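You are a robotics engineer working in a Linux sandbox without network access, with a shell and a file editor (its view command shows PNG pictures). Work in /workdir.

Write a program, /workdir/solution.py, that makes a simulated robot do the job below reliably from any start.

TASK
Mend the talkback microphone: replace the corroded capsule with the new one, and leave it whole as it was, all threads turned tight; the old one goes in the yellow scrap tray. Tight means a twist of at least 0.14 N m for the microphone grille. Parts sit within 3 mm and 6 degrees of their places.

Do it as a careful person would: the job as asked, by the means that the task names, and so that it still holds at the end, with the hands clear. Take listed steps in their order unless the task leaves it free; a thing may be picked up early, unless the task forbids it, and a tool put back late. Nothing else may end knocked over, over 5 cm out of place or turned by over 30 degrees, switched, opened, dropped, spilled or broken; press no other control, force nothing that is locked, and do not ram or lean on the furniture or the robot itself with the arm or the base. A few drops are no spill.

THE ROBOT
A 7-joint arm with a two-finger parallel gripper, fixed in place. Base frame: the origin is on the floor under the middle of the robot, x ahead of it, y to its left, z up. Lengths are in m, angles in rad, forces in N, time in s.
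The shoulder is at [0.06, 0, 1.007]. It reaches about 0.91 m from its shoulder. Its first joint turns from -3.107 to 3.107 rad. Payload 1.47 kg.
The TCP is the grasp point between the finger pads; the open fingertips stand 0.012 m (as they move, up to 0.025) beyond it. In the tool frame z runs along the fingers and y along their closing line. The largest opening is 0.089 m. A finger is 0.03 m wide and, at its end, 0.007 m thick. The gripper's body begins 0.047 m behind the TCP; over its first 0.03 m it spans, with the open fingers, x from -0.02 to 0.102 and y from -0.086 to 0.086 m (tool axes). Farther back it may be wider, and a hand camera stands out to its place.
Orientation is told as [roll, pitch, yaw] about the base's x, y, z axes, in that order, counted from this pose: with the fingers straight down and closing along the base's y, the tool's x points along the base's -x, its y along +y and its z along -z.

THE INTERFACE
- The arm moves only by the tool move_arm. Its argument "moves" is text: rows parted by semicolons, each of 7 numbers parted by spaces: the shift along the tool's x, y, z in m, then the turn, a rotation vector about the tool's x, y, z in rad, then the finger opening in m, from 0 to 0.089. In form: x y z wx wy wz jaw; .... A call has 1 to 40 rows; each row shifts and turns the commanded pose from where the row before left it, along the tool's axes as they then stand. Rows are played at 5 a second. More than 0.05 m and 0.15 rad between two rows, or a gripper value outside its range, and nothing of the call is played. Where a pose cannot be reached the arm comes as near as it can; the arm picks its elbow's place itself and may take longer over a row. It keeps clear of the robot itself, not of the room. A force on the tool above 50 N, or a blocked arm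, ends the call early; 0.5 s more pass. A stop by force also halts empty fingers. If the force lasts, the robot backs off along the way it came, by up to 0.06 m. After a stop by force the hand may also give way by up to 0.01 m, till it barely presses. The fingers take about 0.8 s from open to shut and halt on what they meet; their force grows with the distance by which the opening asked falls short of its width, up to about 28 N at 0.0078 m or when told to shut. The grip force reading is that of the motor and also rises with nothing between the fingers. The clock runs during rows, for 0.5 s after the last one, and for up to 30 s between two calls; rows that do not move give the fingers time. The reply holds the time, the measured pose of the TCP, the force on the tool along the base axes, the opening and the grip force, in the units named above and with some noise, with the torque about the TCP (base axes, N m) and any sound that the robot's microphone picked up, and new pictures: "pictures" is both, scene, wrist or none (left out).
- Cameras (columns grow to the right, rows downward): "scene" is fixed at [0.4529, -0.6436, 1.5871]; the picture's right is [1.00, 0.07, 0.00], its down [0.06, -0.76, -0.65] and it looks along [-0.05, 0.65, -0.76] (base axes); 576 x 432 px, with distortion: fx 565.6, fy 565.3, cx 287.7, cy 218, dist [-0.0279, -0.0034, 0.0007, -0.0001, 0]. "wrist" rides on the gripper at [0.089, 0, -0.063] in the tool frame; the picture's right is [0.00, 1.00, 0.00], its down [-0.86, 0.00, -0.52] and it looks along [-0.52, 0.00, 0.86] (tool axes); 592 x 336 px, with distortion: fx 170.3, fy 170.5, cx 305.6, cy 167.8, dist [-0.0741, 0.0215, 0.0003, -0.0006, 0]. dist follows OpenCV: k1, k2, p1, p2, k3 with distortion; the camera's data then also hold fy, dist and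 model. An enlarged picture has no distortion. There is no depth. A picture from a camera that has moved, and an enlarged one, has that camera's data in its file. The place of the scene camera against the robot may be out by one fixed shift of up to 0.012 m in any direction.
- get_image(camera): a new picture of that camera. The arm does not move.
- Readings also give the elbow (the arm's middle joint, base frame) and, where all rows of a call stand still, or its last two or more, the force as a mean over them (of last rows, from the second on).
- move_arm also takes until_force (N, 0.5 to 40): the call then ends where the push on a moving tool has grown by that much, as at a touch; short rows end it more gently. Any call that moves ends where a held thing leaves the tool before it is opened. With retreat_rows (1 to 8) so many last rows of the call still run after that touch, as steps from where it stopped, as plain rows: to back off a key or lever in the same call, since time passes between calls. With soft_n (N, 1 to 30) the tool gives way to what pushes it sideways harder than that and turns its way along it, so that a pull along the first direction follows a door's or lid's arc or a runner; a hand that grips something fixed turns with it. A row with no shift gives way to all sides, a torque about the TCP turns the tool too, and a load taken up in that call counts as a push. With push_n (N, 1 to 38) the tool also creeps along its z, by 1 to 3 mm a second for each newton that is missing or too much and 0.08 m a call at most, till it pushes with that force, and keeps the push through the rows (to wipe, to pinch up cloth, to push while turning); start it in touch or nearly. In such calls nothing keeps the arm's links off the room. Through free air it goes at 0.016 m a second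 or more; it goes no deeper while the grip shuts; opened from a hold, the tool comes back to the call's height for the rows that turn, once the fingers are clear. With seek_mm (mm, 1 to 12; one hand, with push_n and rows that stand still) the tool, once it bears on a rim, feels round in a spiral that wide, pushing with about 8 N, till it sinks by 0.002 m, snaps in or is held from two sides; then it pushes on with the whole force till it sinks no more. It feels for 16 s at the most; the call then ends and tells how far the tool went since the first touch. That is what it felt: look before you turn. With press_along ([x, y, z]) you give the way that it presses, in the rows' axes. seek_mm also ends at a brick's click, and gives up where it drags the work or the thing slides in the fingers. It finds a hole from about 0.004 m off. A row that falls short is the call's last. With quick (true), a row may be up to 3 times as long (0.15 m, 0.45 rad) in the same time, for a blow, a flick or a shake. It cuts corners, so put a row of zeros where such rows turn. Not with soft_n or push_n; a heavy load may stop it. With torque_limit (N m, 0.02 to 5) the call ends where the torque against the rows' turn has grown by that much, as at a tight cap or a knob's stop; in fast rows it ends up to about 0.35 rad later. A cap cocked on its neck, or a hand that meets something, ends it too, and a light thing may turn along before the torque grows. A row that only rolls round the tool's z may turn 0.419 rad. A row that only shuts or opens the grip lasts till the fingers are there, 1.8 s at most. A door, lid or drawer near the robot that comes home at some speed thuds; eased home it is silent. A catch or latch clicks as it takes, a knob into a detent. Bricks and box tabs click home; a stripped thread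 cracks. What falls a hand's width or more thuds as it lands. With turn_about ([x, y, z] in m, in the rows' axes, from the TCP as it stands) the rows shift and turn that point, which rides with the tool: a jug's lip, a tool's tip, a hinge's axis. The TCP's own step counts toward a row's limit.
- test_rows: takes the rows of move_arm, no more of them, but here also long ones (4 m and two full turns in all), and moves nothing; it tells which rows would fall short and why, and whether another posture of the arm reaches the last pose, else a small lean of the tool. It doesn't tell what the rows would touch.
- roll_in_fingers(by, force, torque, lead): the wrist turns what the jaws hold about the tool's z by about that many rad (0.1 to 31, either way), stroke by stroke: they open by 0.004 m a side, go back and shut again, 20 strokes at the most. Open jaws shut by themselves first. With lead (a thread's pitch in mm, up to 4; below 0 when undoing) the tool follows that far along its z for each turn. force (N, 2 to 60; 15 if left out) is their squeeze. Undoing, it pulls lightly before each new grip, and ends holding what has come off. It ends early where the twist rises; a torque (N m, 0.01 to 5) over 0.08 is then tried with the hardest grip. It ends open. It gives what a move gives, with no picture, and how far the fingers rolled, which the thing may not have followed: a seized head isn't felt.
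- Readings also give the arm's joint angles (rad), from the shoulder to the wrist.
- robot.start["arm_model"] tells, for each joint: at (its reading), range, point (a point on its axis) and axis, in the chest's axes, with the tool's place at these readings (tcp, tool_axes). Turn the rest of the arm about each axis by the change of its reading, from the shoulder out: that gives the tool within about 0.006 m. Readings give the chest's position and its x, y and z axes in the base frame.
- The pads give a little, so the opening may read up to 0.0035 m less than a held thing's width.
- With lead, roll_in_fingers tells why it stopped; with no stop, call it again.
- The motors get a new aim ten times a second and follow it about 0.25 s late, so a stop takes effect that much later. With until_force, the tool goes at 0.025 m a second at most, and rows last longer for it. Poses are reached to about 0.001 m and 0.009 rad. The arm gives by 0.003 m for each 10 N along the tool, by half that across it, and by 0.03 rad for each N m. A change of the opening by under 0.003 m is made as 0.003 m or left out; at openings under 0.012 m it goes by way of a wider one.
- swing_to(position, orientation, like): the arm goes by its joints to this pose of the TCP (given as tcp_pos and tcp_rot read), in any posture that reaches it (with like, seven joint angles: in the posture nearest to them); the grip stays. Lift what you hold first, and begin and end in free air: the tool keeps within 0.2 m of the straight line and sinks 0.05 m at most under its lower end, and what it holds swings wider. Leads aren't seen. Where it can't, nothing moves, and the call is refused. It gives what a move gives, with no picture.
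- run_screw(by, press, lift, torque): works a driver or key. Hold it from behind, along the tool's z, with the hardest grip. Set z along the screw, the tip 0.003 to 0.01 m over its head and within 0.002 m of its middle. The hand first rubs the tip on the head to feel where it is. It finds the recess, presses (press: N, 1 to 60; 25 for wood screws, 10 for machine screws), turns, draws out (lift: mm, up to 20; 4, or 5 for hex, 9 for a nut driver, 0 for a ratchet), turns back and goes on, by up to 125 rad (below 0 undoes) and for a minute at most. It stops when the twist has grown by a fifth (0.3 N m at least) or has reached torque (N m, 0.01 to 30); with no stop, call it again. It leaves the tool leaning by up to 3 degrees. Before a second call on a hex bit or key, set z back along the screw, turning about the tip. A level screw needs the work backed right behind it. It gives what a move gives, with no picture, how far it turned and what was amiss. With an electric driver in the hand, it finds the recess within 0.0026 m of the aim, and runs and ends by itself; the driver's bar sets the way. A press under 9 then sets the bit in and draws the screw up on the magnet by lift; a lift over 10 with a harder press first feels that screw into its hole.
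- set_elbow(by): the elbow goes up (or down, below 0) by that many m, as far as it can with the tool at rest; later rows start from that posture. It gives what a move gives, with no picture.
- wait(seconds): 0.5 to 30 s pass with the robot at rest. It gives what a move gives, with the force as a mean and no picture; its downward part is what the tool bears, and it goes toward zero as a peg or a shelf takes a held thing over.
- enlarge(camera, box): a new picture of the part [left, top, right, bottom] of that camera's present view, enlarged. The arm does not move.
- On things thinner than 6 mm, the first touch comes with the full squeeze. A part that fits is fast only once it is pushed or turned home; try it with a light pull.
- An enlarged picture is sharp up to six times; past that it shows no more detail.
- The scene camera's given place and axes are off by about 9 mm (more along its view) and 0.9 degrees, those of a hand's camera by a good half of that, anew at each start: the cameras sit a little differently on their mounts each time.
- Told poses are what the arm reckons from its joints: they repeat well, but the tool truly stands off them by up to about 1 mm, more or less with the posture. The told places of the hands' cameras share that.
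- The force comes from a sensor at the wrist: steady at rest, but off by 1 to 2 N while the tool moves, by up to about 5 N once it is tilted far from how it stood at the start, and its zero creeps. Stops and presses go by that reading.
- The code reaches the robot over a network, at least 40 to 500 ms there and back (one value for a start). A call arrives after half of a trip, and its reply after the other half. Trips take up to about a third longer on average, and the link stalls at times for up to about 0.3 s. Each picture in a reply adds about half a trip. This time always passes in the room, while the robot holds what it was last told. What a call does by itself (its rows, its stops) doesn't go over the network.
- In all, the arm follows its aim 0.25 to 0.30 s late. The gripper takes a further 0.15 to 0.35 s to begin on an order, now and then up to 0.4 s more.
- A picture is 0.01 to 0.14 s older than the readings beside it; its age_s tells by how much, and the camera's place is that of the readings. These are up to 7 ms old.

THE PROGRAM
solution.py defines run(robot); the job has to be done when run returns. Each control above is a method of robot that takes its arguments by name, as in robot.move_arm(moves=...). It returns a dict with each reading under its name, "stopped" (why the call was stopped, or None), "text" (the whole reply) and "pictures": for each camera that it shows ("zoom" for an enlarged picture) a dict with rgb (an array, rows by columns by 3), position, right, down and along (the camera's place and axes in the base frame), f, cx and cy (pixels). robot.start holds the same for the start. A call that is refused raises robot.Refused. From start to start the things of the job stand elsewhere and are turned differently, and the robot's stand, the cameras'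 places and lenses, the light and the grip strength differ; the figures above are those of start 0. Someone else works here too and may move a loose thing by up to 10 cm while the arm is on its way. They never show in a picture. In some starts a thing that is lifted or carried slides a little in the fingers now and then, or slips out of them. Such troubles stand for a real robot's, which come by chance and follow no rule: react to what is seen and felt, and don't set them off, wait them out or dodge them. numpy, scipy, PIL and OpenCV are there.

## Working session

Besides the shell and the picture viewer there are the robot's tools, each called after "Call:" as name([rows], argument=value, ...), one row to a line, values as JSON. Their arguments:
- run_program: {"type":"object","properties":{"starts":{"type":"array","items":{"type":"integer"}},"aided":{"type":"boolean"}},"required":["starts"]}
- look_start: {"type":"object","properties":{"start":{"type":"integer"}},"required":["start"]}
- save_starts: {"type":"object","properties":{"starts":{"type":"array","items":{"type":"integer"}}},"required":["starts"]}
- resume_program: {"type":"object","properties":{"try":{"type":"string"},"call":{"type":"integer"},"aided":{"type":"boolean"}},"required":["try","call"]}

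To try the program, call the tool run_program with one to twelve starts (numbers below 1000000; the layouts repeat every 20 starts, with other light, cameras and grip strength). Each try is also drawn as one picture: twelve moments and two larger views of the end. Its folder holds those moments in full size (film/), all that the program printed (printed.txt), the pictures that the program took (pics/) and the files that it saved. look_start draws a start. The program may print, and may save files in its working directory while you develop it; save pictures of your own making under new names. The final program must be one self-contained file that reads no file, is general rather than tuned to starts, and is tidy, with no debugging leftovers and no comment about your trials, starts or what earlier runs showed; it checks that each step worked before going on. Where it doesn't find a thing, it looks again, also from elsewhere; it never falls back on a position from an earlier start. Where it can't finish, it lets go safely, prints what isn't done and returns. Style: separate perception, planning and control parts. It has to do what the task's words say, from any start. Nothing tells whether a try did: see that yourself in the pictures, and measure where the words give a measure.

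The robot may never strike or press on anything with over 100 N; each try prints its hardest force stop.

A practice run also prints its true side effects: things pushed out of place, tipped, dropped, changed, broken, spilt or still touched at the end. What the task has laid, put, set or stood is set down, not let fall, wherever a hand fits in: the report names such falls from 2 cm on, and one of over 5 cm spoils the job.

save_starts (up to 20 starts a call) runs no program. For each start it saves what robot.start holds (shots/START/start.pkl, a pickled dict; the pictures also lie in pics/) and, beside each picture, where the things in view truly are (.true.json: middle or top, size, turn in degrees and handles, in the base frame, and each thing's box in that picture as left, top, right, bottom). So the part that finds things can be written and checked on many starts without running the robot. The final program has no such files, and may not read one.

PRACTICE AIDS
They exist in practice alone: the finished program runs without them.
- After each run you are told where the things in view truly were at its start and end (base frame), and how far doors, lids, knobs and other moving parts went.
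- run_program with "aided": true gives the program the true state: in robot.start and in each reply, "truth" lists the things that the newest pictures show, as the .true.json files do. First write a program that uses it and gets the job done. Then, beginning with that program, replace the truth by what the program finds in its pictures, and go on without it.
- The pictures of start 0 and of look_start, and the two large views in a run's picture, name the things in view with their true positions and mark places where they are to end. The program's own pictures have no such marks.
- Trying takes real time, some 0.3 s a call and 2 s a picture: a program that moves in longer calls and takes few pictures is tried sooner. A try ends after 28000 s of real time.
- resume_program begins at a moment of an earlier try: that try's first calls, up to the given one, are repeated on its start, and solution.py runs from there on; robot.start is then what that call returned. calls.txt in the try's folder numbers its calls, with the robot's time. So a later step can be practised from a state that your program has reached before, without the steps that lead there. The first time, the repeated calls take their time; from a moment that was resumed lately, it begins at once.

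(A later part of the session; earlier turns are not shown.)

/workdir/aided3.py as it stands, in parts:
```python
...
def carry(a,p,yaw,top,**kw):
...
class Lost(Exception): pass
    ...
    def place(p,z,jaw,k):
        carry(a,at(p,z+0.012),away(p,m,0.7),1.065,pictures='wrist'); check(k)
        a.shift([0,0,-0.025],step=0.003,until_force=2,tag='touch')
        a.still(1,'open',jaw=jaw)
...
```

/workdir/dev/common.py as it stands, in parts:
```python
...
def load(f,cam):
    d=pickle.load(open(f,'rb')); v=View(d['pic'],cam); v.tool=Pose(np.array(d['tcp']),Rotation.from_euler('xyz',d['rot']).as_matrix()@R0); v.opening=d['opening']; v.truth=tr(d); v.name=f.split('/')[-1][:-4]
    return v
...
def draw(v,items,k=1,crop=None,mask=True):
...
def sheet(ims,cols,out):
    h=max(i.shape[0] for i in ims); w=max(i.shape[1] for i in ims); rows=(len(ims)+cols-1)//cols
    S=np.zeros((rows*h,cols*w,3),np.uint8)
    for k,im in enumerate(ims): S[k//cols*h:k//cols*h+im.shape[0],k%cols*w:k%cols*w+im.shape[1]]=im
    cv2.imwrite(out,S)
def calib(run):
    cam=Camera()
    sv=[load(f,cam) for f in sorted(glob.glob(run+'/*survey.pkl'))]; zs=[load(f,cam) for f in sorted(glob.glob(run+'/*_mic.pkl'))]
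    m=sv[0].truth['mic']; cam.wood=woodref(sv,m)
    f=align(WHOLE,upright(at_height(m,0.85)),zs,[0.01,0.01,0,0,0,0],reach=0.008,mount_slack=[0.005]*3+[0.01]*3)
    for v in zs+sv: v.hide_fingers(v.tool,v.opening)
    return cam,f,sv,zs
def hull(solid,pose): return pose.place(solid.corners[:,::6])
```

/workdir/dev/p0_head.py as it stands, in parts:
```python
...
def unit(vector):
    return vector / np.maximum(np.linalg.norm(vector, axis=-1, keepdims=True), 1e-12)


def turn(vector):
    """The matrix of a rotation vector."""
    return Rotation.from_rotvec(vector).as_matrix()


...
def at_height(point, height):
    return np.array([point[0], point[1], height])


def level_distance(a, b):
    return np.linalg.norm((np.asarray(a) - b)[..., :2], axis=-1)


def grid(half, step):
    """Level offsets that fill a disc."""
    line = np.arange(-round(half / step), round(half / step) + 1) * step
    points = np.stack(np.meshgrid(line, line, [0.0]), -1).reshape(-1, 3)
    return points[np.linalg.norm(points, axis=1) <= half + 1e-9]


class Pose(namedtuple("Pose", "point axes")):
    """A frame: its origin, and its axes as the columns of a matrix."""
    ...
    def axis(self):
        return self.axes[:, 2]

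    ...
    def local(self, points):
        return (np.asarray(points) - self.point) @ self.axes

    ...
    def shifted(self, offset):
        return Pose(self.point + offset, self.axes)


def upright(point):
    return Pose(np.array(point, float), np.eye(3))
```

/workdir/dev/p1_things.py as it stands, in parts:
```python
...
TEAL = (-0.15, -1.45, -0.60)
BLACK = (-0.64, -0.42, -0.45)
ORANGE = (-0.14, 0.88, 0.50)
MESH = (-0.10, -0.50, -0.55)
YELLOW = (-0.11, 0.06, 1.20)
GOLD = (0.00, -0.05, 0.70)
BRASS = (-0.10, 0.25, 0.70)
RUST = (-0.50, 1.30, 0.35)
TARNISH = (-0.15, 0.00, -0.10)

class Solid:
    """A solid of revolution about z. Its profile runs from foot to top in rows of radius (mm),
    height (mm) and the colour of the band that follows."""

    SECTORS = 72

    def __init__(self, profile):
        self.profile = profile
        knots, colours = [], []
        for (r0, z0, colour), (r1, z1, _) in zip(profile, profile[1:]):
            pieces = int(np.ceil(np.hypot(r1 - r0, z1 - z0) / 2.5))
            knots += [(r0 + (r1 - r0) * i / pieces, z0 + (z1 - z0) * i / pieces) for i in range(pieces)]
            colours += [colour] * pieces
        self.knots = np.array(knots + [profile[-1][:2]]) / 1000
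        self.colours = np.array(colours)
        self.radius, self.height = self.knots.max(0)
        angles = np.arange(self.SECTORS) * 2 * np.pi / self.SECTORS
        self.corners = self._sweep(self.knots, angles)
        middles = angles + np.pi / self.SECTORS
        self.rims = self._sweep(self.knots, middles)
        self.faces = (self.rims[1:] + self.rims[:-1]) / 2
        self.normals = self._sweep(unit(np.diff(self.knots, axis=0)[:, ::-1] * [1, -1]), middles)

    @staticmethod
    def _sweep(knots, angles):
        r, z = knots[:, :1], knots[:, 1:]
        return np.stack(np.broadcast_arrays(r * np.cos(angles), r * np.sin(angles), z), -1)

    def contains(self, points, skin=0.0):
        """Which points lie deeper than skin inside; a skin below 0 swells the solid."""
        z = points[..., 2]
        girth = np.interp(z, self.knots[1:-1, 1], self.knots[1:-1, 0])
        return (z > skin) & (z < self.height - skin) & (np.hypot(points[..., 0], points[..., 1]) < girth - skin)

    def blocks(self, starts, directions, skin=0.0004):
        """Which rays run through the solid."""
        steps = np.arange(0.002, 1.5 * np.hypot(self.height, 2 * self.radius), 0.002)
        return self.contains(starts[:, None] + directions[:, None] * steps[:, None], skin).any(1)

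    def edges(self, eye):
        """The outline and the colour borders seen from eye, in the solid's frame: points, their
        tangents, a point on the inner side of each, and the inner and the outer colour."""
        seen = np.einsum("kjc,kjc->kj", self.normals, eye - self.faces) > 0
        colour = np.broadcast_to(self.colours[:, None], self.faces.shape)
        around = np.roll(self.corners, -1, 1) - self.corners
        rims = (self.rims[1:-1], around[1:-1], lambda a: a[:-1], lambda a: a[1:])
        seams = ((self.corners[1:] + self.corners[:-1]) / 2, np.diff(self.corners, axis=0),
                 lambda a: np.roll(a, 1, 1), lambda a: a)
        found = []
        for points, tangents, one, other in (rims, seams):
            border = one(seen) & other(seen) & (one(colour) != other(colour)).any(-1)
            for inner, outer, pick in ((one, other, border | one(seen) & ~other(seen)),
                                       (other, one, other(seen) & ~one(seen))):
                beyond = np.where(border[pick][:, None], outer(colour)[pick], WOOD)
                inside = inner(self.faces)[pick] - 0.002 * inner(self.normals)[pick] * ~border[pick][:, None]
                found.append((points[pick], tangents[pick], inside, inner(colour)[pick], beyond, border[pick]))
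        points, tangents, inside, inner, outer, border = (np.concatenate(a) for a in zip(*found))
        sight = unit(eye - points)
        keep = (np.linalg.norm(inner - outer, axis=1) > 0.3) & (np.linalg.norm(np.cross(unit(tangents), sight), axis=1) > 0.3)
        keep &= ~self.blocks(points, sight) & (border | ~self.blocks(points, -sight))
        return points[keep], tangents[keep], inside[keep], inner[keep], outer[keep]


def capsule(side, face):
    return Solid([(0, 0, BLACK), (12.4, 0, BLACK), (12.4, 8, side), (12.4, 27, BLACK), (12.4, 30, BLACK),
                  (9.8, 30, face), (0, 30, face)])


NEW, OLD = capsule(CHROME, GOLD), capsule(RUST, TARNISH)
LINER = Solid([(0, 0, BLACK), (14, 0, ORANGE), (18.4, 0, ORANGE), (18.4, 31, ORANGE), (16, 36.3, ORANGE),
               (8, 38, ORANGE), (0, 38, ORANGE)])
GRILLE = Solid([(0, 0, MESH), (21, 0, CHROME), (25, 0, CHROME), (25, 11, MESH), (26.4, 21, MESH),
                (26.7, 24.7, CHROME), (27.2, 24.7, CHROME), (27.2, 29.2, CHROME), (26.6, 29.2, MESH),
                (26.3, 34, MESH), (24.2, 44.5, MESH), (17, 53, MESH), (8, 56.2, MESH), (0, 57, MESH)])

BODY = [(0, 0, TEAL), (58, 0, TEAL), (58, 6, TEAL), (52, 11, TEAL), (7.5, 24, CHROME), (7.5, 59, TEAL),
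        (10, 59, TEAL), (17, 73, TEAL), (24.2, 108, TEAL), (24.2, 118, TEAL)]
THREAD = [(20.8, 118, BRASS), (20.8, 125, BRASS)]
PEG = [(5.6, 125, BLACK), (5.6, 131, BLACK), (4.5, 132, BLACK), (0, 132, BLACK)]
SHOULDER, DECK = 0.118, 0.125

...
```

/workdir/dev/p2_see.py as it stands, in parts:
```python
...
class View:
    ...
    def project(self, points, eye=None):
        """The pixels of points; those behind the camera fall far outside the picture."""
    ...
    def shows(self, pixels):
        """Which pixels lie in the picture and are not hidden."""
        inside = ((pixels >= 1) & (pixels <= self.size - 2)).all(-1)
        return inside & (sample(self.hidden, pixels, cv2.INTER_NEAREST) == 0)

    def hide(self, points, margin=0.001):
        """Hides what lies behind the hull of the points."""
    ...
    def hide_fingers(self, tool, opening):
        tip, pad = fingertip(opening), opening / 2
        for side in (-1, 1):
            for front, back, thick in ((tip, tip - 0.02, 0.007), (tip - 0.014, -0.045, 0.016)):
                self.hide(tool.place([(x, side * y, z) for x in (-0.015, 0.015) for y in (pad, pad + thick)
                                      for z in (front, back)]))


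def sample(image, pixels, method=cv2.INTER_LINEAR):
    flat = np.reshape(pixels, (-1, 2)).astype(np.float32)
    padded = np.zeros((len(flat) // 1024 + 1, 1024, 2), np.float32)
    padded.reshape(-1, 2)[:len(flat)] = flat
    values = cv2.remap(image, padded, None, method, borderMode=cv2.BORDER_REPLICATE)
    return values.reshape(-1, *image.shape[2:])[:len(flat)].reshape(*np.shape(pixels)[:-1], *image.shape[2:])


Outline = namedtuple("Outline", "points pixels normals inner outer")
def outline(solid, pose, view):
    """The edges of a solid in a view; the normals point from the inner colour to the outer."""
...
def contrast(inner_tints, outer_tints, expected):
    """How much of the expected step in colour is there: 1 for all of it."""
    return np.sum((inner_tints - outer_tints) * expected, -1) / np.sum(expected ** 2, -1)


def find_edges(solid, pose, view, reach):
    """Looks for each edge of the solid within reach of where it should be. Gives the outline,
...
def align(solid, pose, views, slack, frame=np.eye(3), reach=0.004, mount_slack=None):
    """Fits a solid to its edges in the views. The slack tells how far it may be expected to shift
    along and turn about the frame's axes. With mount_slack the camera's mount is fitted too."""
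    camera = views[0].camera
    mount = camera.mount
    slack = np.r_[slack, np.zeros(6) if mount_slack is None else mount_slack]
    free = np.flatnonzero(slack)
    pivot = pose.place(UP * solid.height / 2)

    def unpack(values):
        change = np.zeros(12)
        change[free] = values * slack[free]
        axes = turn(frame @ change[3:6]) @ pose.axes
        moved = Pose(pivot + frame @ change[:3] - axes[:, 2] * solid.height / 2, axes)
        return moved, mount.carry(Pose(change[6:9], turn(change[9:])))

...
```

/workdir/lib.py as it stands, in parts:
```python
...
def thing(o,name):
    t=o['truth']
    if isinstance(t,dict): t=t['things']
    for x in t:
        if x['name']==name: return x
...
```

View /workdir/tmp/s1.png

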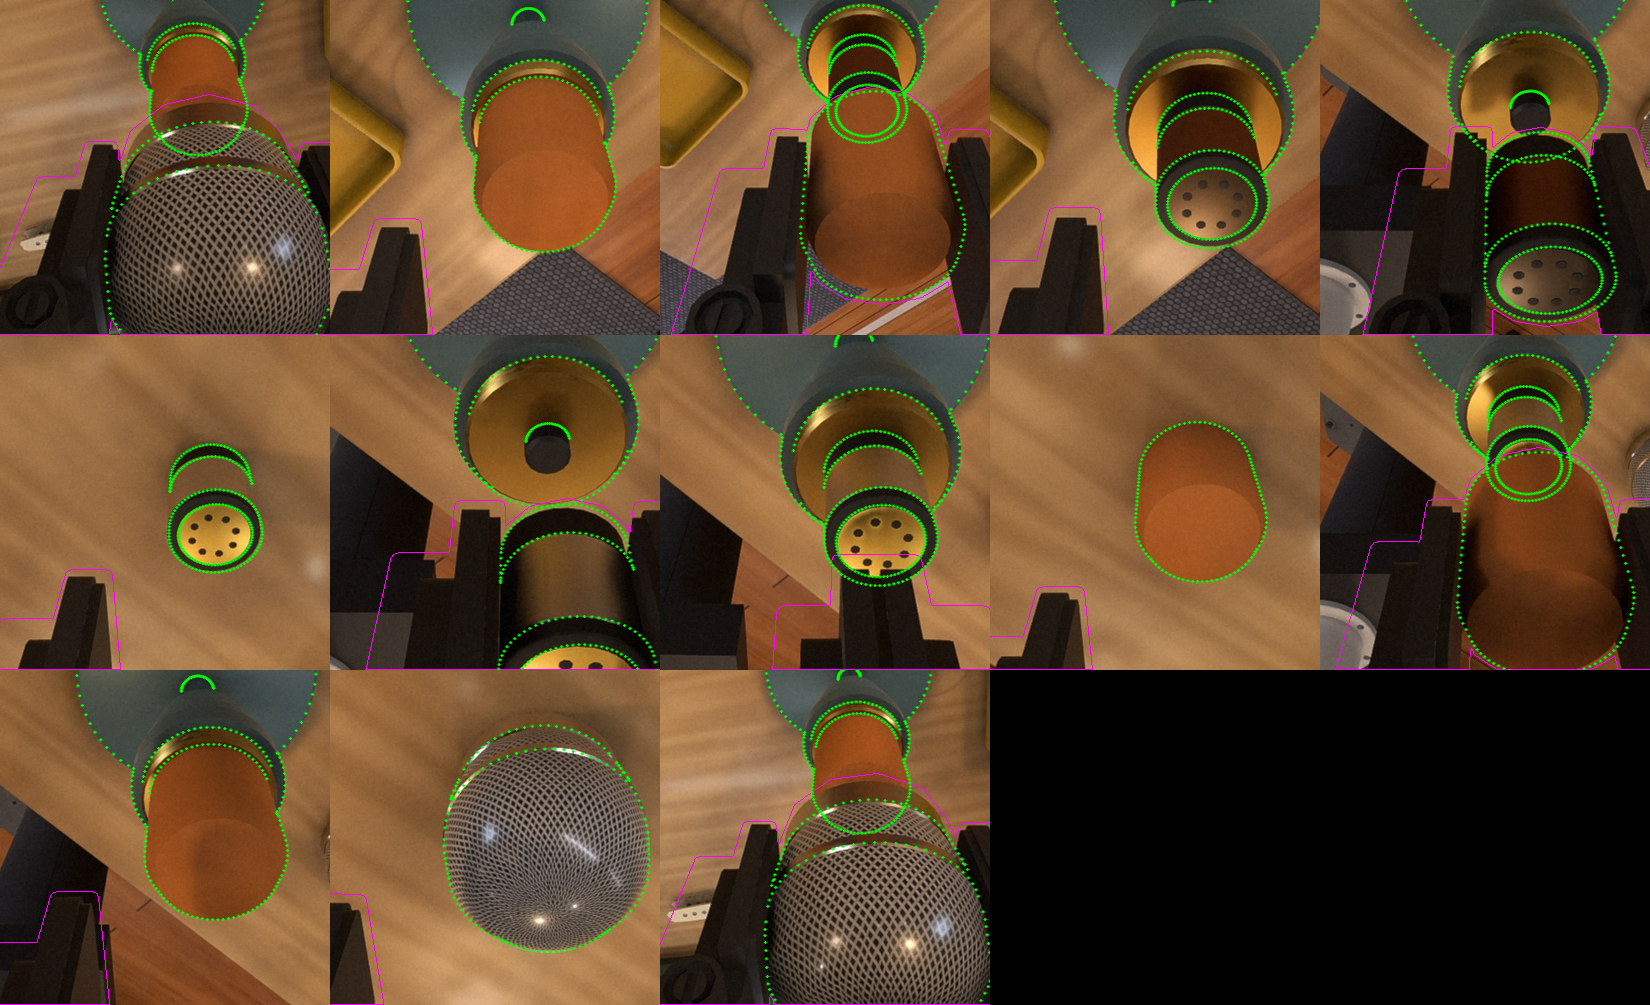

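```bash
cd /workdir; cat > dev/bundle.py <<'EOF'
from common import *
import scipy.sparse as sp, scipy.sparse.linalg as spl
P0=dict(cr=12.4,c1=8,c2=27,ch=30,cf=9.8, lr=18.4,l1=31,l2r=16,l2=36.3,l3r=8,lh=38,
 gr=25,g1=11,g2r=26.4,g3r=26.7,g3=24.7,g4r=27.2,g4=29.2,g5r=26.6,g6r=26.3,g7r=24.2,g8r=17,g8=53,g9=56.2,gh=57,
 br=58,b1=6,s1r=10,s2r=17,sr=24.2,s3=108,sh=118,dr=20.8,pr=5.6,p1=131,ph=132)
if os.path.exists('tmp/P.json') and len(sys.argv)>1: P0=json.load(open('tmp/P.json'))
def profs(P):
    g=type('G',(),P)
    cap=lambda s,f:[(0,0,BLACK),(g.cr,0,BLACK),(g.cr,g.c1,s),(g.cr,g.c2,BLACK),(g.cr,g.ch,BLACK),(g.cf,g.ch,f),(0,g.ch,f)]
    lin=[(0,0,BLACK),(14,0,ORANGE),(g.lr,0,ORANGE),(g.lr,g.l1,ORANGE),(g.l2r,g.l2,ORANGE),(g.l3r,g.lh,ORANGE),(0,g.lh,ORANGE)]
    gri=[(0,0,MESH),(21,0,CHROME),(g.gr,0,CHROME),(g.gr,g.g1,MESH),(g.g2r,21,MESH),(g.g3r,g.g3,CHROME),(g.g4r,g.g3,CHROME),(g.g4r,g.g4,CHROME),(g.g5r,g.g4,MESH),(g.g6r,34,MESH),(g.g7r,44.5,MESH),(g.g8r,g.g8,MESH),(8,g.g9,MESH),(0,g.gh,MESH)]
    body=[(0,0,TEAL),(g.br,0,TEAL),(g.br,g.b1,TEAL),(52,11,TEAL),(7.5,24,TEAL),(7.5,59,TEAL),(g.s1r,59,TEAL),(g.s2r,73,TEAL),(g.sr,g.s3,TEAL),(g.sr,g.sh,TEAL)]
    th=[(g.dr,g.sh,BRASS),(g.dr,125,BRASS)]; up=lambda p,h:[(r,z+h,c) for r,z,c in p]
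    N,O=cap(CHROME,GOLD),cap(RUST,TARNISH)
    return dict(new=N,old=O,foam=lin,gri=gri,bare=body+th+[(g.pr,125,BLACK),(g.pr,g.p1,BLACK),(4.5,g.ph,BLACK),(0,g.ph,BLACK)],Wnew=body+th+up(N[1:],125),Wold=body+th+up(O[1:],125),Wfoam=body+th+up(lin[2:],125),Wgri=body+up(gri[2:],g.sh))
keys=list(P0); P=dict(P0); obs=[]; cams=[]
for ri,run in enumerate(sorted(glob.glob('runs/01[46]_*'))):
    cam,f,sv,zs=calib(run); cams.append([cam,f.pose.point.copy()]); seen_new=False
    for fn in sorted(glob.glob(run+'/*.pkl')):
        v=load(fn,cam); n=v.name[4:]; T=v.truth
        if v.size[0]!=592 or v.lens.any() or n=='lost': continue
        v.hide_fingers(v.tool,v.opening)
        if n in('mic','sidegri','sideall'): k='Wgri'
        elif n.startswith('side'): k={'foam':'Wfoam','old':'Wold','bare':'bare'}[n[4:]]
        elif n=='heldnew' or n=='heldold':
            k='bare'; v.hide(hull(NEW,upright(T[n[4:]]-UP*0.015)),0.002)
            obs.append(dict(v=v,k=k,ri=ri,d=np.zeros(3),on='mic',sig=0.0004)); continue
        elif n.startswith('held') or n not in T: continue
        elif T[n][2]>0.95:
            if run.endswith('179') and n=='foam' and int(v.name[:3])>20: continue
            k='W'+n
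        else: k=n
        if k==n:
            S=Solid(profs(P)[k]); g=align(S,upright(at_height(T[n],0.85)),[v],[0.005,0.005,0,0,0,0])
            if g.match>0.6: obs.append(dict(v=v,k=k,ri=ri,d=g.pose.point-cams[ri][1],on='bench',sig=1.))
        else: obs.append(dict(v=v,k=k,ri=ri,d=np.zeros(3),on='mic',sig=0.0001 if n=='mic' else 0.0004))
mounts=[np.r_[c.mount.point,Rotation.from_matrix(c.mount.axes).as_rotvec()] for c,_ in cams]
nP=len(keys); nR=len(cams); N=nP+8*nR+3*len(obs)
for it in range(8):
    pr=profs(P); SS={k:Solid(p) for k,p in pr.items()}; rz={k:np.array([r[:2] for r in p],float) for k,p in pr.items()}
    drz=[{k:np.array([r[:2] for r in p],float)-rz[k] for k,p in profs({**P,q:P[q]+1}).items()} for q in keys]
    H=np.zeros((N,N)); b=np.zeros(N); st={}
    for oi,o in enumerate(obs):
        v,k,ri=o['v'],o['k'],o['ri']; cam,m=cams[ri]; pose=upright(m+o['d'])
        e,off,w=find_edges(SS[k],pose,v,0.0025 if it<2 else 0.0012); sc=v.focal[0]/v.eye.local(pose.place(e.points))[:,2]
        q=np.c_[np.hypot(*e.points[:,:2].T),e.points[:,2]]*1000; a,c=rz[k][:-1],np.diff(rz[k],axis=0)
        t=np.clip(np.einsum('nsc,sc->ns',q[:,None]-a,c)/(c*c).sum(1),0,1); si=np.argmin(np.linalg.norm(a+t[...,None]*c-q[:,None],axis=2),1); t=t[np.arange(len(q)),si][:,None]
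        W=pose.place(e.points); f=lambda X,eye=None:np.sum((v.project(X,eye)-e.pixels)*e.normals,1)/sc
        G=np.stack([f(W+1e-4*u)/1e-4 for u in np.eye(3)],1); rad=unit(e.points*[1,1,0])
        J=[]
        for d in drz:
            dd=(d[k][si]*(1-t)+d[k][si+1]*t)/1000; J.append((G*rad).sum(1)*dd[:,0]+G[:,2]*dd[:,1])
        for u in np.eye(6):
            x=mounts[ri]+1e-5*u; J.append(f(W,v.told.carry(Pose(x[:3],turn(x[3:]))))/1e-5)
        J=np.c_[np.array(J).T,G[:,:2],G]; r=off/sc
        ww=w/(1+(r/(0.0006 if it<3 else 0.0003))**2)**2/0.0007**2
        idx=np.r_[0:nP,nP+8*ri:nP+8*ri+8,nP+8*nR+3*oi:nP+8*nR+3*oi+3]
        H[np.ix_(idx,idx)]+=J.T@(J*ww[:,None]); b[idx]+=J.T@(ww*r)
        for j in range(3):
            s=o['sig'] if j<2 else min(o['sig'],0.0003); i=idx[-3+j]; H[i,i]+=1/s**2; b[i]-=o['d'][j]/s**2
        st.setdefault(k,[]).append(np.mean(w*(abs(r)<0.0004)))
    for i,q in enumerate(keys): H[i,i]+=1/0.5**2; b[i]-=(P[q]-P0[q])/0.5**2
    for ri in range(nR):
        for j in range(6): s=0.004 if j<3 else 0.006; i=nP+8*ri+j; H[i,i]+=1/s**2; b[i]-=mounts[ri][j]/s**2
    x=np.linalg.solve(H,b)
    for i,q in enumerate(keys): P[q]+=x[i]
    for ri in range(nR):
        mounts[ri]+=x[nP+8*ri:nP+8*ri+6]; cams[ri][0].mount=Pose(mounts[ri][:3].copy(),turn(mounts[ri][3:])); cams[ri][1][:2]+=x[nP+8*ri+6:nP+8*ri+8]
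    for oi,o in enumerate(obs): o['d']+=x[nP+8*nR+3*oi:][:3]
    if it in(0,7): print(it,{k:round(float(np.mean(s)),2) for k,s in st.items()})
print({k:round(float(v),2) for k,v in P.items()}); json.dump(P,open('tmp/P.json','w'))
M=np.array(mounts)*1000; np.set_printoptions(precision=2); print('mount mean',M.mean(0),'sd',M.std(0))
for k in SS:
    d=np.array([o['d']@o['v'].tool.axes for o in obs if o['k']==k and o['on']=='mic' and o['v'].tool.axis[2]<-0.99])*1000
    if len(d): print(k,d.mean(0),d.std(0))
pickle.dump(mounts,open('tmp/mounts.pkl','wb'))
ims=[]
for o in obs:
    if o['ri']==7 and (o['v'].name[4:8]=='side' or o['v'].name=='002_mic'): ims.append(draw(o['v'],[(SS[o['k']],upright(cams[7][1]+o['d']))],2,(170,0,440,336),False))
sheet(ims,3,'tmp/s1.png')
EOF
python - <<'EOF'
import re
s=open('/workdir/dev/p1_things.py').read()
for k,v in dict(TEAL=(-0.18,-1.22,-0.52),BLACK=(-0.58,-0.2,-0.16),ORANGE=(-0.18,0.9,0.57),MESH=(-0.12,-0.55,-0.45),GOLD=(-0.12,0.04,0.75),BRASS=(-0.2,0.22,0.72),RUST=(-0.65,1.3,0.8),TARNISH=(-0.16,0.05,0.03)).items():
    s=re.sub(r'(?m)^%s = \(.*\)'%k,'%s = (%.2f, %.2f, %.2f)'%(k,*v),s)
s=s.replace("(7.5, 24, CHROME)","(7.5, 24, TEAL)")
open('/workdir/dev/p1_things.py','w').write(s)
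EOF
time python dev/bundle.py; python dev/bundle.py again
```

```text
0 {'Wgri': 0.57, 'Wfoam': 0.57, 'Wold': 0.48, 'bare': 0.49, 'new': 0.66, 'Wnew': 0.51, 'foam': 0.93, 'gri': 0.65}
7 {'Wgri': 0.66, 'Wfoam': 0.74, 'Wold': 0.82, 'bare': 0.81, 'new': 0.89, 'Wnew': 0.87, 'foam': 1.0, 'gri': 0.76}
{'cr': 12.1, 'c1': 7.4, 'c2': 27.48, 'ch': 30.87, 'cf': 10.02, 'lr': 18.49, 'l1': 31.4, 'l2r': 16.01, 'l2': 36.43, 'l3r': 8.16, 'lh': 38.5, 'gr': 25.02, 'g1': 10.68, 'g2r': 25.99, 'g3r': 26.56, 'g3': 24.73, 'g4r': 27.2, 'g4': 28.96, 'g5r': 27.11, 'g6r': 26.52, 'g7r': 24.46, 'g8r': 17.59, 'g8': 53.37, 'g9': 56.06, 'gh': 57.07, 'br': 58.15, 'b1': 8.36, 's1r': 10.15, 's2r': 17.62, 'sr': 24.39, 's3': 107.87, 'sh': 117.97, 'dr': 20.9, 'pr': 5.19, 'p1': 131.04, 'ph': 131.84}
mount mean [ 0.68  1.56 -0.8   5.72  0.65  0.27] sd [4.06 3.21 3.26 6.9  4.71 2.78]
bare [-0.04 -0.05  0.01] [0.13 0.1  0.05]
Wnew [-0.02  0.03 -0.04] [0.13 0.14 0.05]
Wold [-0.1   0.01  0.  ] [0.16 0.16 0.07]
Wfoam [ 0.04  0.03 -0.01] [0.13 0.15 0.08]
Wgri [-0.  0.  0.] [0.02 0.02 0.02]
0 {'Wgri': 0.46, 'Wfoam': 0.49, 'Wold': 0.53, 'bare': 0.55, 'new': 0.84, 'Wnew': 0.64, 'foam': 0.74, 'gri': 0.5}
7 {'Wgri': 0.65, 'Wfoam': 0.74, 'Wold': 0.83, 'bare': 0.82, 'new': 0.89, 'Wnew': 0.87, 'foam': 1.0, 'gri': 0.75}
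{'cr': 12.08, 'c1': 7.4, 'c2': 27.47, 'ch': 30.9, 'cf': 10.02, 'lr': 18.47, 'l1': 31.46, 'l2r': 15.97, 'l2': 36.48, 'l3r': 8.28, 'lh': 38.54, 'gr': 24.89, 'g1': 10.38, 'g2r': 25.78, 'g3r': 26.54, 'g3': 24.73, 'g4r': 27.2, 'g4': 28.72, 'g5r': 27.19, 'g6r': 26.51, 'g7r': 24.44, 'g8r': 17.66, 'g8': 53.26, 'g9': 56.05, 'gh': 57.16, 'br': 57.96, 'b1': 9.17, 's1r': 9.9, 's2r': 17.75, 'sr': 24.36, 's3': 107.83, 'sh': 118.02, 'dr': 20.87, 'pr': 5.15, 'p1': 131.08, 'ph': 131.88}
mount mean [ 0.68  1.4  -0.7   4.52  0.63  0.32] sd [4.06 3.24 3.24 6.91 4.69 2.81]
bare [-0.04 -0.05  0.01] [0.13 0.1  0.05]
Wnew [-0.04  0.03 -0.04] [0.13 0.14 0.05]
Wold [-0.1   0.02  0.01] [0.14 0.15 0.07]
Wfoam [ 0.03  0.03 -0.01] [0.13 0.14 0.08]
Wgri [-0.  0.  0.] [0.02 0.02 0.02]
real	0m17.624s
user	0m16.666s
sys	0m1.122s
```

View /workdir/tmp/s1.png

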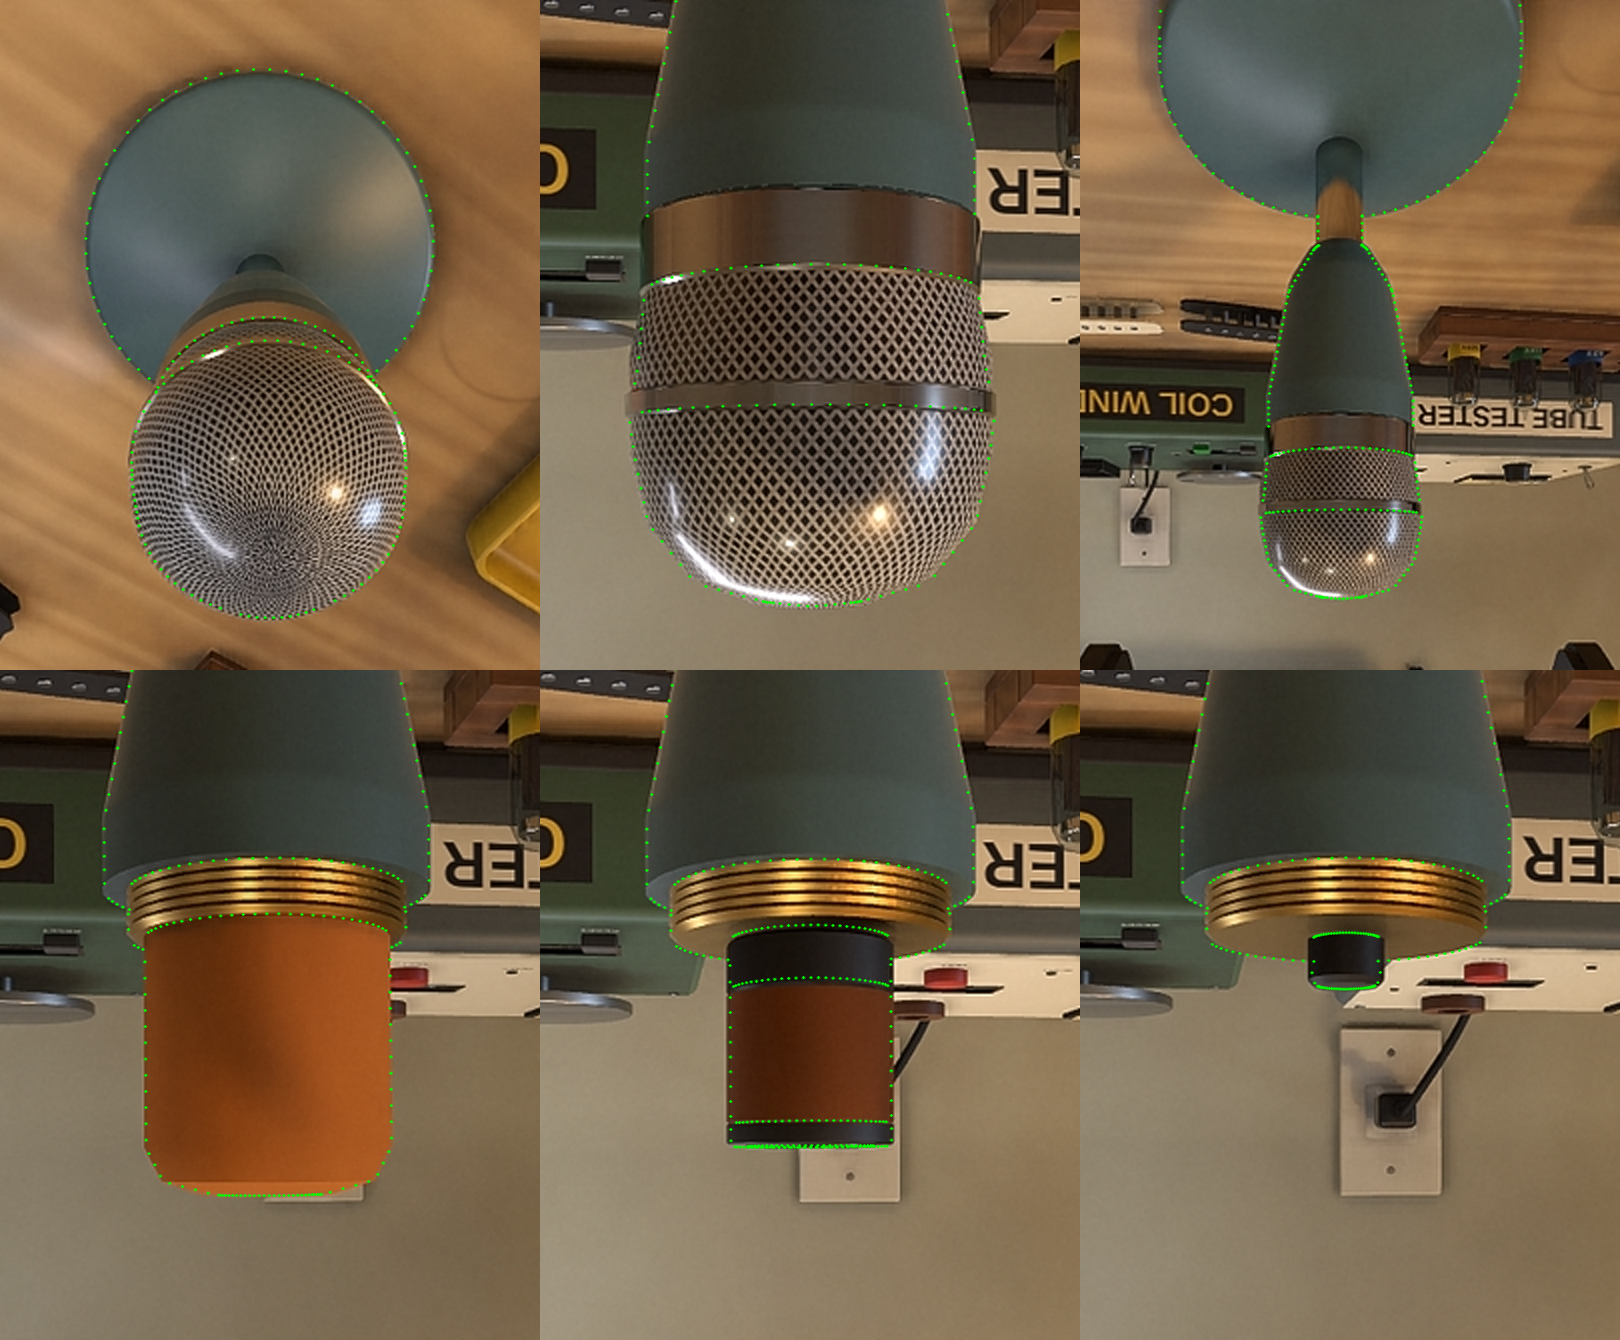

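```bash
cd /workdir; python dev/bundle.py again >/dev/null; python dev/bundle.py again | sed -n 2,4p; python - <<'EOF'
import json
P=json.load(open('tmp/P.json')); P={k:round(v,1) for k,v in P.items()}
s=open('dev/p1_things.py').read()
i=s.index('def capsule('); j=s.index('SHOULDER, DECK')
s=s[:i]+'''def capsule(side, face):
    return Solid([(0, 0, BLACK), ({cr}, 0, BLACK), ({cr}, {c1}, side), ({cr}, {c2}, BLACK), ({cr}, {ch}, BLACK),
                  ({cf}, {ch}, face), (0, {ch}, face)])


NEW, OLD = capsule(CHROME, GOLD), capsule(RUST, TARNISH)
LINER = Solid([(0, 0, BLACK), (14, 0, ORANGE), ({lr}, 0, ORANGE), ({lr}, {l1}, ORANGE), ({l2r}, {l2}, ORANGE),
               ({l3r}, {lh}, ORANGE), (0, {lh}, ORANGE)])
GRILLE = Solid([(0, 0, MESH), (21, 0, CHROME), ({gr}, 0, CHROME), ({gr}, {g1}, MESH), ({g2r}, 21, MESH),
                ({g3r}, {g3}, CHROME), ({g4r}, {g3}, CHROME), ({g4r}, {g4}, MESH), ({g6r}, 34, MESH),
                ({g7r}, 44.5, MESH), ({g8r}, {g8}, MESH), (8, {g9}, MESH), (0, {gh}, MESH)])

BODY = [(0, 0, TEAL), ({br}, 0, TEAL), ({br}, {b1}, TEAL), (52, 11, TEAL), (7.5, 24, TEAL), (7.5, 59, TEAL),
        ({s1r}, 59, TEAL), ({s2r}, 73, TEAL), ({sr}, 108, TEAL), ({sr}, 118, TEAL)]
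THREAD = [({dr}, 118, BRASS), ({dr}, 125, BRASS)]
PEG = [({pr}, 125, BLACK), ({pr}, 131, BLACK), (4.5, 132, BLACK), (0, 132, BLACK)]
'''.format(**P).replace('.0,',',')+s[j:]
open('dev/p1_things.py','w').write(s)
EOF
python dev/t3.py 171 | head -18
```

```text
7 {'Wgri': 0.65, 'Wfoam': 0.74, 'Wold': 0.83, 'bare': 0.82, 'new': 0.89, 'Wnew': 0.87, 'foam': 1.0, 'gri': 0.76}
{'cr': 12.05, 'c1': 7.41, 'c2': 27.41, 'ch': 30.84, 'cf': 10.0, 'lr': 18.43, 'l1': 31.42, 'l2r': 15.92, 'l2': 36.45, 'l3r': 8.5, 'lh': 38.48, 'gr': 24.73, 'g1': 10.07, 'g2r': 25.6, 'g3r': 26.55, 'g3': 24.73, 'g4r': 27.2, 'g4': 28.74, 'g5r': 27.14, 'g6r': 26.44, 'g7r': 24.35, 'g8r': 17.73, 'g8': 53.04, 'g9': 55.96, 'gh': 57.23, 'br': 57.76, 'b1': 9.78, 's1r': 9.55, 's2r': 17.71, 'sr': 24.31, 's3': 107.82, 'sh': 118.06, 'dr': 20.82, 'pr': 5.13, 'p1': 131.18, 'ph': 131.9}
mount mean [ 0.68  1.31 -0.34  3.92  0.62  0.34] sd [4.06 3.24 3.24 6.88 4.69 2.82]
bench foam n12 med [ -0.1   -0.28  -0.     0.     1.   104.  ] sd [0.88 0.53 0.   0.   0.   0.  ] minmatch 0.99
bench gri  n12 med [  0.19   0.01  -0.     0.     0.92 127.  ] sd [1.13 0.65 0.01 0.   0.06 1.12] minmatch 0.75
bench new  n17 med [  0.32  -0.28  -0.     0.     0.92 220.  ] sd [0.92 0.83 0.   0.   0.2  9.57] minmatch 0.07
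calib      n14 med [0.26 0.33 2.22 1.36 0.11 0.8 ] sd [0.9  0.6  4.03 2.99 3.17 0.04] minmatch 0.70
heldfoam   n26 med [ 0.02 -0.01 -0.5   0.01  0.77 61.  ] sd [ 0.15  0.15  1.24  0.01  0.18 11.53] minmatch 0.37
heldgri    n26 med [ 0.06  0.04 -0.34  0.02  0.85 48.  ] sd [0.06 0.08 1.03 0.01 0.07 2.92] minmatch 0.63
heldnew    n13 med [-0.08 -0.02 -0.72  0.05  0.95 91.  ] sd [ 0.15  0.17  1.52  0.06  0.26 27.58] minmatch 0.00
heldold    n14 med [ -0.27  -0.    -0.1    0.07   0.91 126.5 ] sd [ 0.18  0.23  1.02  0.05  0.2  36.96] minmatch 0.14
mic+foam   n26 med [  0.1    0.15  -0.     0.     0.79 165.5 ] sd [0.56 0.37 0.   0.   0.09 5.41] minmatch 0.46
mic+new    n12 med [  0.03   0.    -0.     0.     0.9  272.  ] sd [ 0.34  0.21  0.01  0.    0.02 23.3 ] minmatch 0.87
mic+old    n14 med [ -0.07   0.05   0.     0.     0.92 313.5 ] sd [0.45 0.26 0.   0.   0.02 4.59] minmatch 0.85
seat foam  n26 med [  0.05   0.05  -0.01   0.12   0.7  104.  ] sd [0.15 0.1  0.54 0.06 0.09 0.  ] minmatch 0.29
seat new   n12 med [  0.19   0.05  -0.63   0.22   0.94 180.5 ] sd [ 0.14  0.05  0.3   0.12  0.02 21.49] minmatch 0.89
seat old   n14 med [ -0.06   0.     0.11   0.24   0.95 236.  ] sd [0.16 0.03 0.21 0.15 0.03 0.7 ] minmatch 0.88
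underfoam  n26 med [  0.01  -0.03   0.     0.     0.87 178.5 ] sd [ 0.35  0.21  0.    0.    0.09 27.75] minmatch 0.59
undergri   n26 med [  0.13  -0.14  -0.     0.     0.67 118.  ] sd [0.28 0.25 0.   0.   0.06 7.46] minmatch 0.53
undernew   n13 med [  0.11   0.    -0.     0.     0.91 134.  ] sd [0.35 0.21 0.   0.   0.02 9.83] minmatch 0.86
underold   n14 med [  0.07  -0.09   0.     0.     0.87 128.5 ] sd [ 0.38  0.18  0.    0.    0.03 12.6 ] minmatch 0.85
```

```bash
cd /workdir; python - <<'EOF'
s=open('dev/p1_things.py').read()
i=s.index('class Solid'); j=s.index('    def blocks(')
s=s[:i]+'''class Solid:
    """A solid about the z axis. Its profile runs from foot to top in rows of radius (mm), height (mm)
    and the colour of the band that follows. It is round unless a section scales the radius by angle."""

    SECTORS = 72

    def __init__(self, profile, section=np.ones_like):
        self.profile, self.section = profile, section
        knots, colours = [], []
        for (r0, z0, colour), (r1, z1, _) in zip(profile, profile[1:]):
            pieces = int(np.ceil(np.hypot(r1 - r0, z1 - z0) / 2.5))
            knots += list(np.linspace((r0, z0), (r1, z1), pieces, endpoint=False))
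            colours += [colour] * pieces
        self.knots = np.array(knots + [profile[-1][:2]]) / 1000
        self.colours = np.array(colours)
        self.radius, self.height = self.knots.max(0)
        angles = np.arange(self.SECTORS) * 2 * np.pi / self.SECTORS
        self.corners = self._spin(angles)
        self.rims = self._spin(angles + np.pi / self.SECTORS)
        self.faces = (self.rims[1:] + self.rims[:-1]) / 2
        self.around = np.roll(self.corners, -1, 1) - self.corners
        self.normals = unit(np.cross(unit(self.around[1:] + self.around[:-1]), np.diff(self.rims, axis=0)))
        self.hull = self.corners[:, ::6].reshape(-1, 3)

    def _spin(self, angles):
        r, z = self.knots[:, :1] * self.section(angles), self.knots[:, 1:]
        return np.stack(np.broadcast_arrays(r * np.cos(angles), r * np.sin(angles), z), -1)

    def middle(self, pose):
        return pose.place(UP * self.height / 2)

    def contains(self, points, skin=0.0):
        """Which points lie deeper than skin inside."""
        x, y, z = np.moveaxis(points, -1, 0)
        girth = np.interp(z, self.knots[1:-1, 1], self.knots[1:-1, 0]) * self.section(np.arctan2(y, x))
        return (z > skin) & (z < self.height - skin) & (np.hypot(x, y) < girth - skin)

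'''+s[j:]
s=s.replace("        around = np.roll(self.corners, -1, 1) - self.corners\n        rims = (self.rims[1:-1], around[1:-1]","        rims = (self.rims[1:-1], self.around[1:-1]")
s=s.rstrip('\n')+'''
TRAY = Solid([(0, 0, YELLOW), (45, 0, YELLOW), (45, 25, YELLOW), (0, 25, YELLOW)],
             lambda a: (np.cos(a) ** 8 / 1.11 ** 8 + np.sin(a) ** 8) ** -0.125)


def rest(solid, axes):
    """The solid turned so, with its middle over the origin and its lowest point on the level."""
    pose = Pose(np.zeros(3), axes)
    return pose.shifted(-at_height(solid.middle(pose), pose.place(solid.corners)[..., 2].min()))


def toppled(solid, tilt=np.pi / 2):
    """The poses of a solid on its side, and on its head."""
    return [rest(solid, turn(UP * yaw) @ turn(Y * tilt)) for yaw in np.arange(24) * np.pi / 12] + [rest(solid, turn(Y * np.pi))]


class Thing:
    """A loose thing: its shape, the colour that gives it away, how it may stand or lie, and where it was last seen."""

    def __init__(self, name, solid, mark, standing=None, lying=()):
        self.name, self.solid, self.mark = name, solid, np.array(mark)
        self.standing, self.lying = standing or [upright((0, 0, 0))], list(lying)
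        self.pose = None

'''
open('dev/p1_things.py','w').write(s)
s=open('dev/p2_see.py').read()
s=s.replace("pivot = pose.place(UP * solid.height / 2)","pivot = solid.middle(pose)")
s=s.rstrip('\n')+'''


def bare_wood(view):
    """Which pixels show the bench."""
    light, red, yellow = np.moveaxis(view.tints(1.0), -1, 0)
    return ((light > -0.45) & (light < 0.3) & (np.abs(red) < 0.3) & (np.abs(yellow) < 0.35) & (view.hidden == 0)).astype(np.uint8)


def level_grid(centre, half, cell):
    line = np.arange(-round(half / cell), round(half / cell) + 1) * cell
    return centre + np.stack(np.meshgrid(line, line, [0.0], indexing="ij"), -1)[:, :, 0]


def suspects(thing, view, centre, half, count):
    """Places round the centre, on its level, where the thing's colour shows with wood about it."""
    radius = thing.solid.radius
    places = level_grid(centre, half, radius / 5)
    pixels = view.project(places + UP * min(thing.solid.height / 2, 0.02))
    shown = view.shows(pixels).astype(np.float32)
    tints = sample(view.tints(), pixels)
    along = tints @ thing.mark / (thing.mark @ thing.mark)
    astray = np.linalg.norm(tints - along[..., None] * thing.mark, axis=-1)
    mark = np.clip(along, 0, 1) * np.exp(-(astray / 0.6) ** 2)

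    def mean(values, spread):
        return cv2.GaussianBlur((values * shown).astype(np.float32), (0, 0), spread) / (cv2.GaussianBlur(shown, (0, 0), spread) + 0.1)

    score = (mean(mark, 4) - mean(mark, 10)) * mean(sample(bare_wood(view), pixels, cv2.INTER_NEAREST), 10) * shown
    peaks = (score >= cv2.dilate(score, np.ones((9, 9), np.uint8))) & (score > 0.01)
    return places[peaks][np.argsort(-score[peaks])[:count]]


def sweep(solid, view, poses, place, half, step):
    """Tries the poses on a level grid round a place. Gives the best score, up to 1, and its pose."""
    offsets = grid(half, step)
    scale = view.scale(place)
    gap = max(0.6 * step * scale, 0.0012 * scale, 1.2)
    tints = view.tints(0.4 * gap)
    best = (0.0, poses[0].shifted(place))
    for pose in (pose.shifted(place) for pose in poses):
        edge = outline(solid, pose, view)
        if len(edge.points) < 12:
            continue
        edge = Outline(*(a[::1 + len(a) // 120] for a in edge))
        pixels = view.project(pose.place(edge.points) + offsets[:, None])
        inner, outer = sample(tints, pixels - gap * edge.normals), sample(tints, pixels + gap * edge.normals)
        shown = view.shows(pixels)
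        astray = np.linalg.norm((inner - edge.inner) * [0.6, 1, 1], axis=-1)
        agree = np.clip(1.4 * contrast(inner, outer, edge.inner - edge.outer), -0.3, 1) * np.exp(-(astray / 0.9) ** 2)
        scores = np.sum(agree * shown, 1) / np.maximum(shown.sum(1), 0.7 * shown.shape[1])
        if scores.max() > best[0]:
            best = (scores.max(), pose.shifted(offsets[np.argmax(scores)]))
    return best


def candidates(thing, view, centre, half, poses, count=8):
    """Scored guesses at where the thing is in a wide view, the best first."""
    radius = thing.solid.radius
    guesses = [sweep(thing.solid, view, poses, place, 0.008 + radius / 3, 0.0012 + radius / 16)
               for place in suspects(thing, view, centre, half, count)]
    return sorted(guesses, key=lambda guess: -guess[0])

'''
open('dev/p2_see.py','w').write(s)
EOF
cat > dev/t4.py <<'EOF'
from common import *
import time
new=Thing('new',NEW,BLACK,lying=toppled(NEW)); tray=Thing('tray',TRAY,YELLOW,[Pose(np.zeros(3),turn(UP*y)) for y in np.arange(12)*np.pi/12])
ims=[]
for run in sorted(glob.glob('runs/01[46]_*')):
    cam,f,sv,zs=calib(run); out=run[-8:]; t0=time.time()
    for th in (new,tray):
        out+=' |'+th.name
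        for v in sv:
            T=sv[0].truth if th.name in sv[0].truth else v.truth
            c=candidates(th,v,f.pose.point,0.4,th.standing,12 if th is new else 4)
            good=[s for s,p in c if level_distance(p.point,T[th.name])<0.008]; bad=[s for s,p in c if level_distance(p.point,T[th.name])>0.03]
            out+=' %2d/%2d'%(100*max(good+[0]),100*max(bad+[0]))
            if th is tray and run.endswith(('85','176')) and c: 
                g=align(TRAY,c[0][1],[v],[0.01,0.01,0,0,0,0.2],reach=0.006); im=draw(v,[(TRAY,g.pose)]); im[bare_wood(v)==0]//=2; ims.append(im); print(g.match,g.pose.point-T['tray'])
    print(out,'%.1fs'%(time.time()-t0))
sheet(ims,3,'tmp/s1.png')
EOF
python dev/t4.py
```

```text
start106 |new 30/13 19/12 12/11 11/13 |tray 56/ 7 57/ 3 57/ 6 57/ 7 1.2s
start129 |new  0/13  9/ 8  8/11  0/13 |tray 54/ 9  0/ 6 61/ 2 60/ 3 1.2s
_start21 |new  0/15  0/ 9  0/10  0/13 |tray 61/10 60/ 2 64/ 8 64/ 7 1.1s
_start42 |new  0/14  0/10  9/10  0/13 |tray 55/ 7 60/ 2 72/ 6 50/ 7 1.1s
_start64 |new 25/14 15/ 9  0/12 13/13 |tray 47/ 5 25/ 7 47/ 4 42/ 3 1.2s
0.31976222826361206 [-0.0003 -0.0072 -0.012 ]
0.14127421005287996 [ 0.0017  0.0046 -0.012 ]
0.3880597014925373 [ 0.0018  0.0045 -0.012 ]
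0.6704360591731074 [ 0.0006  0.0054 -0.012 ]
_start85 |new  0/13 13/11 11/13 15/15 |tray 48/ 7  0/ 4 50/ 3 54/ 3 1.4s
start150 |new  9/14  0/13 11/11 17/15 |tray 53/ 5 68/ 1 56/ 6  0/15 1.1s
start153 |new 16/16  0/10 18/11  8/15 |tray 58/ 8 48/ 2 73/ 5 56/ 3 1.2s
start167 |new  8/14 15/11 12/12  0/14 |tray 42/ 7 46/ 7 55/ 6 57/ 5 1.2s
start171 |new  0/14  0/10  0/12  0/14 |tray 41/ 8  0/ 0 63/10 69/ 7 0.9s
start172 |new  7/12  0/11  0/ 9  0/10 |tray 52/ 8 50/ 5 55/ 4  0/ 6 1.3s
start174 |new 24/13 12/12  9/11 13/14 |tray  0/ 7 54/ 1 57/ 4 57/ 9 1.0s
0.3880918587621018 [-0.0015  0.0066 -0.012 ]
0.358974358974359 [ 0.0018 -0.0025 -0.012 ]
0.5975830292374832 [ 0.003  -0.0058 -0.012 ]
0.5502850893911042 [-0.0026  0.0065 -0.012 ]
start176 |new  0/14  0/14  0/11 12/15 |tray 54/ 6 48/ 2 50/ 7 61/ 4 1.3s
start179 |new  0/13  0/ 9  9/13  0/12 |tray 53/ 8 53/ 2 36/ 7 62/ 9 0.9s
```

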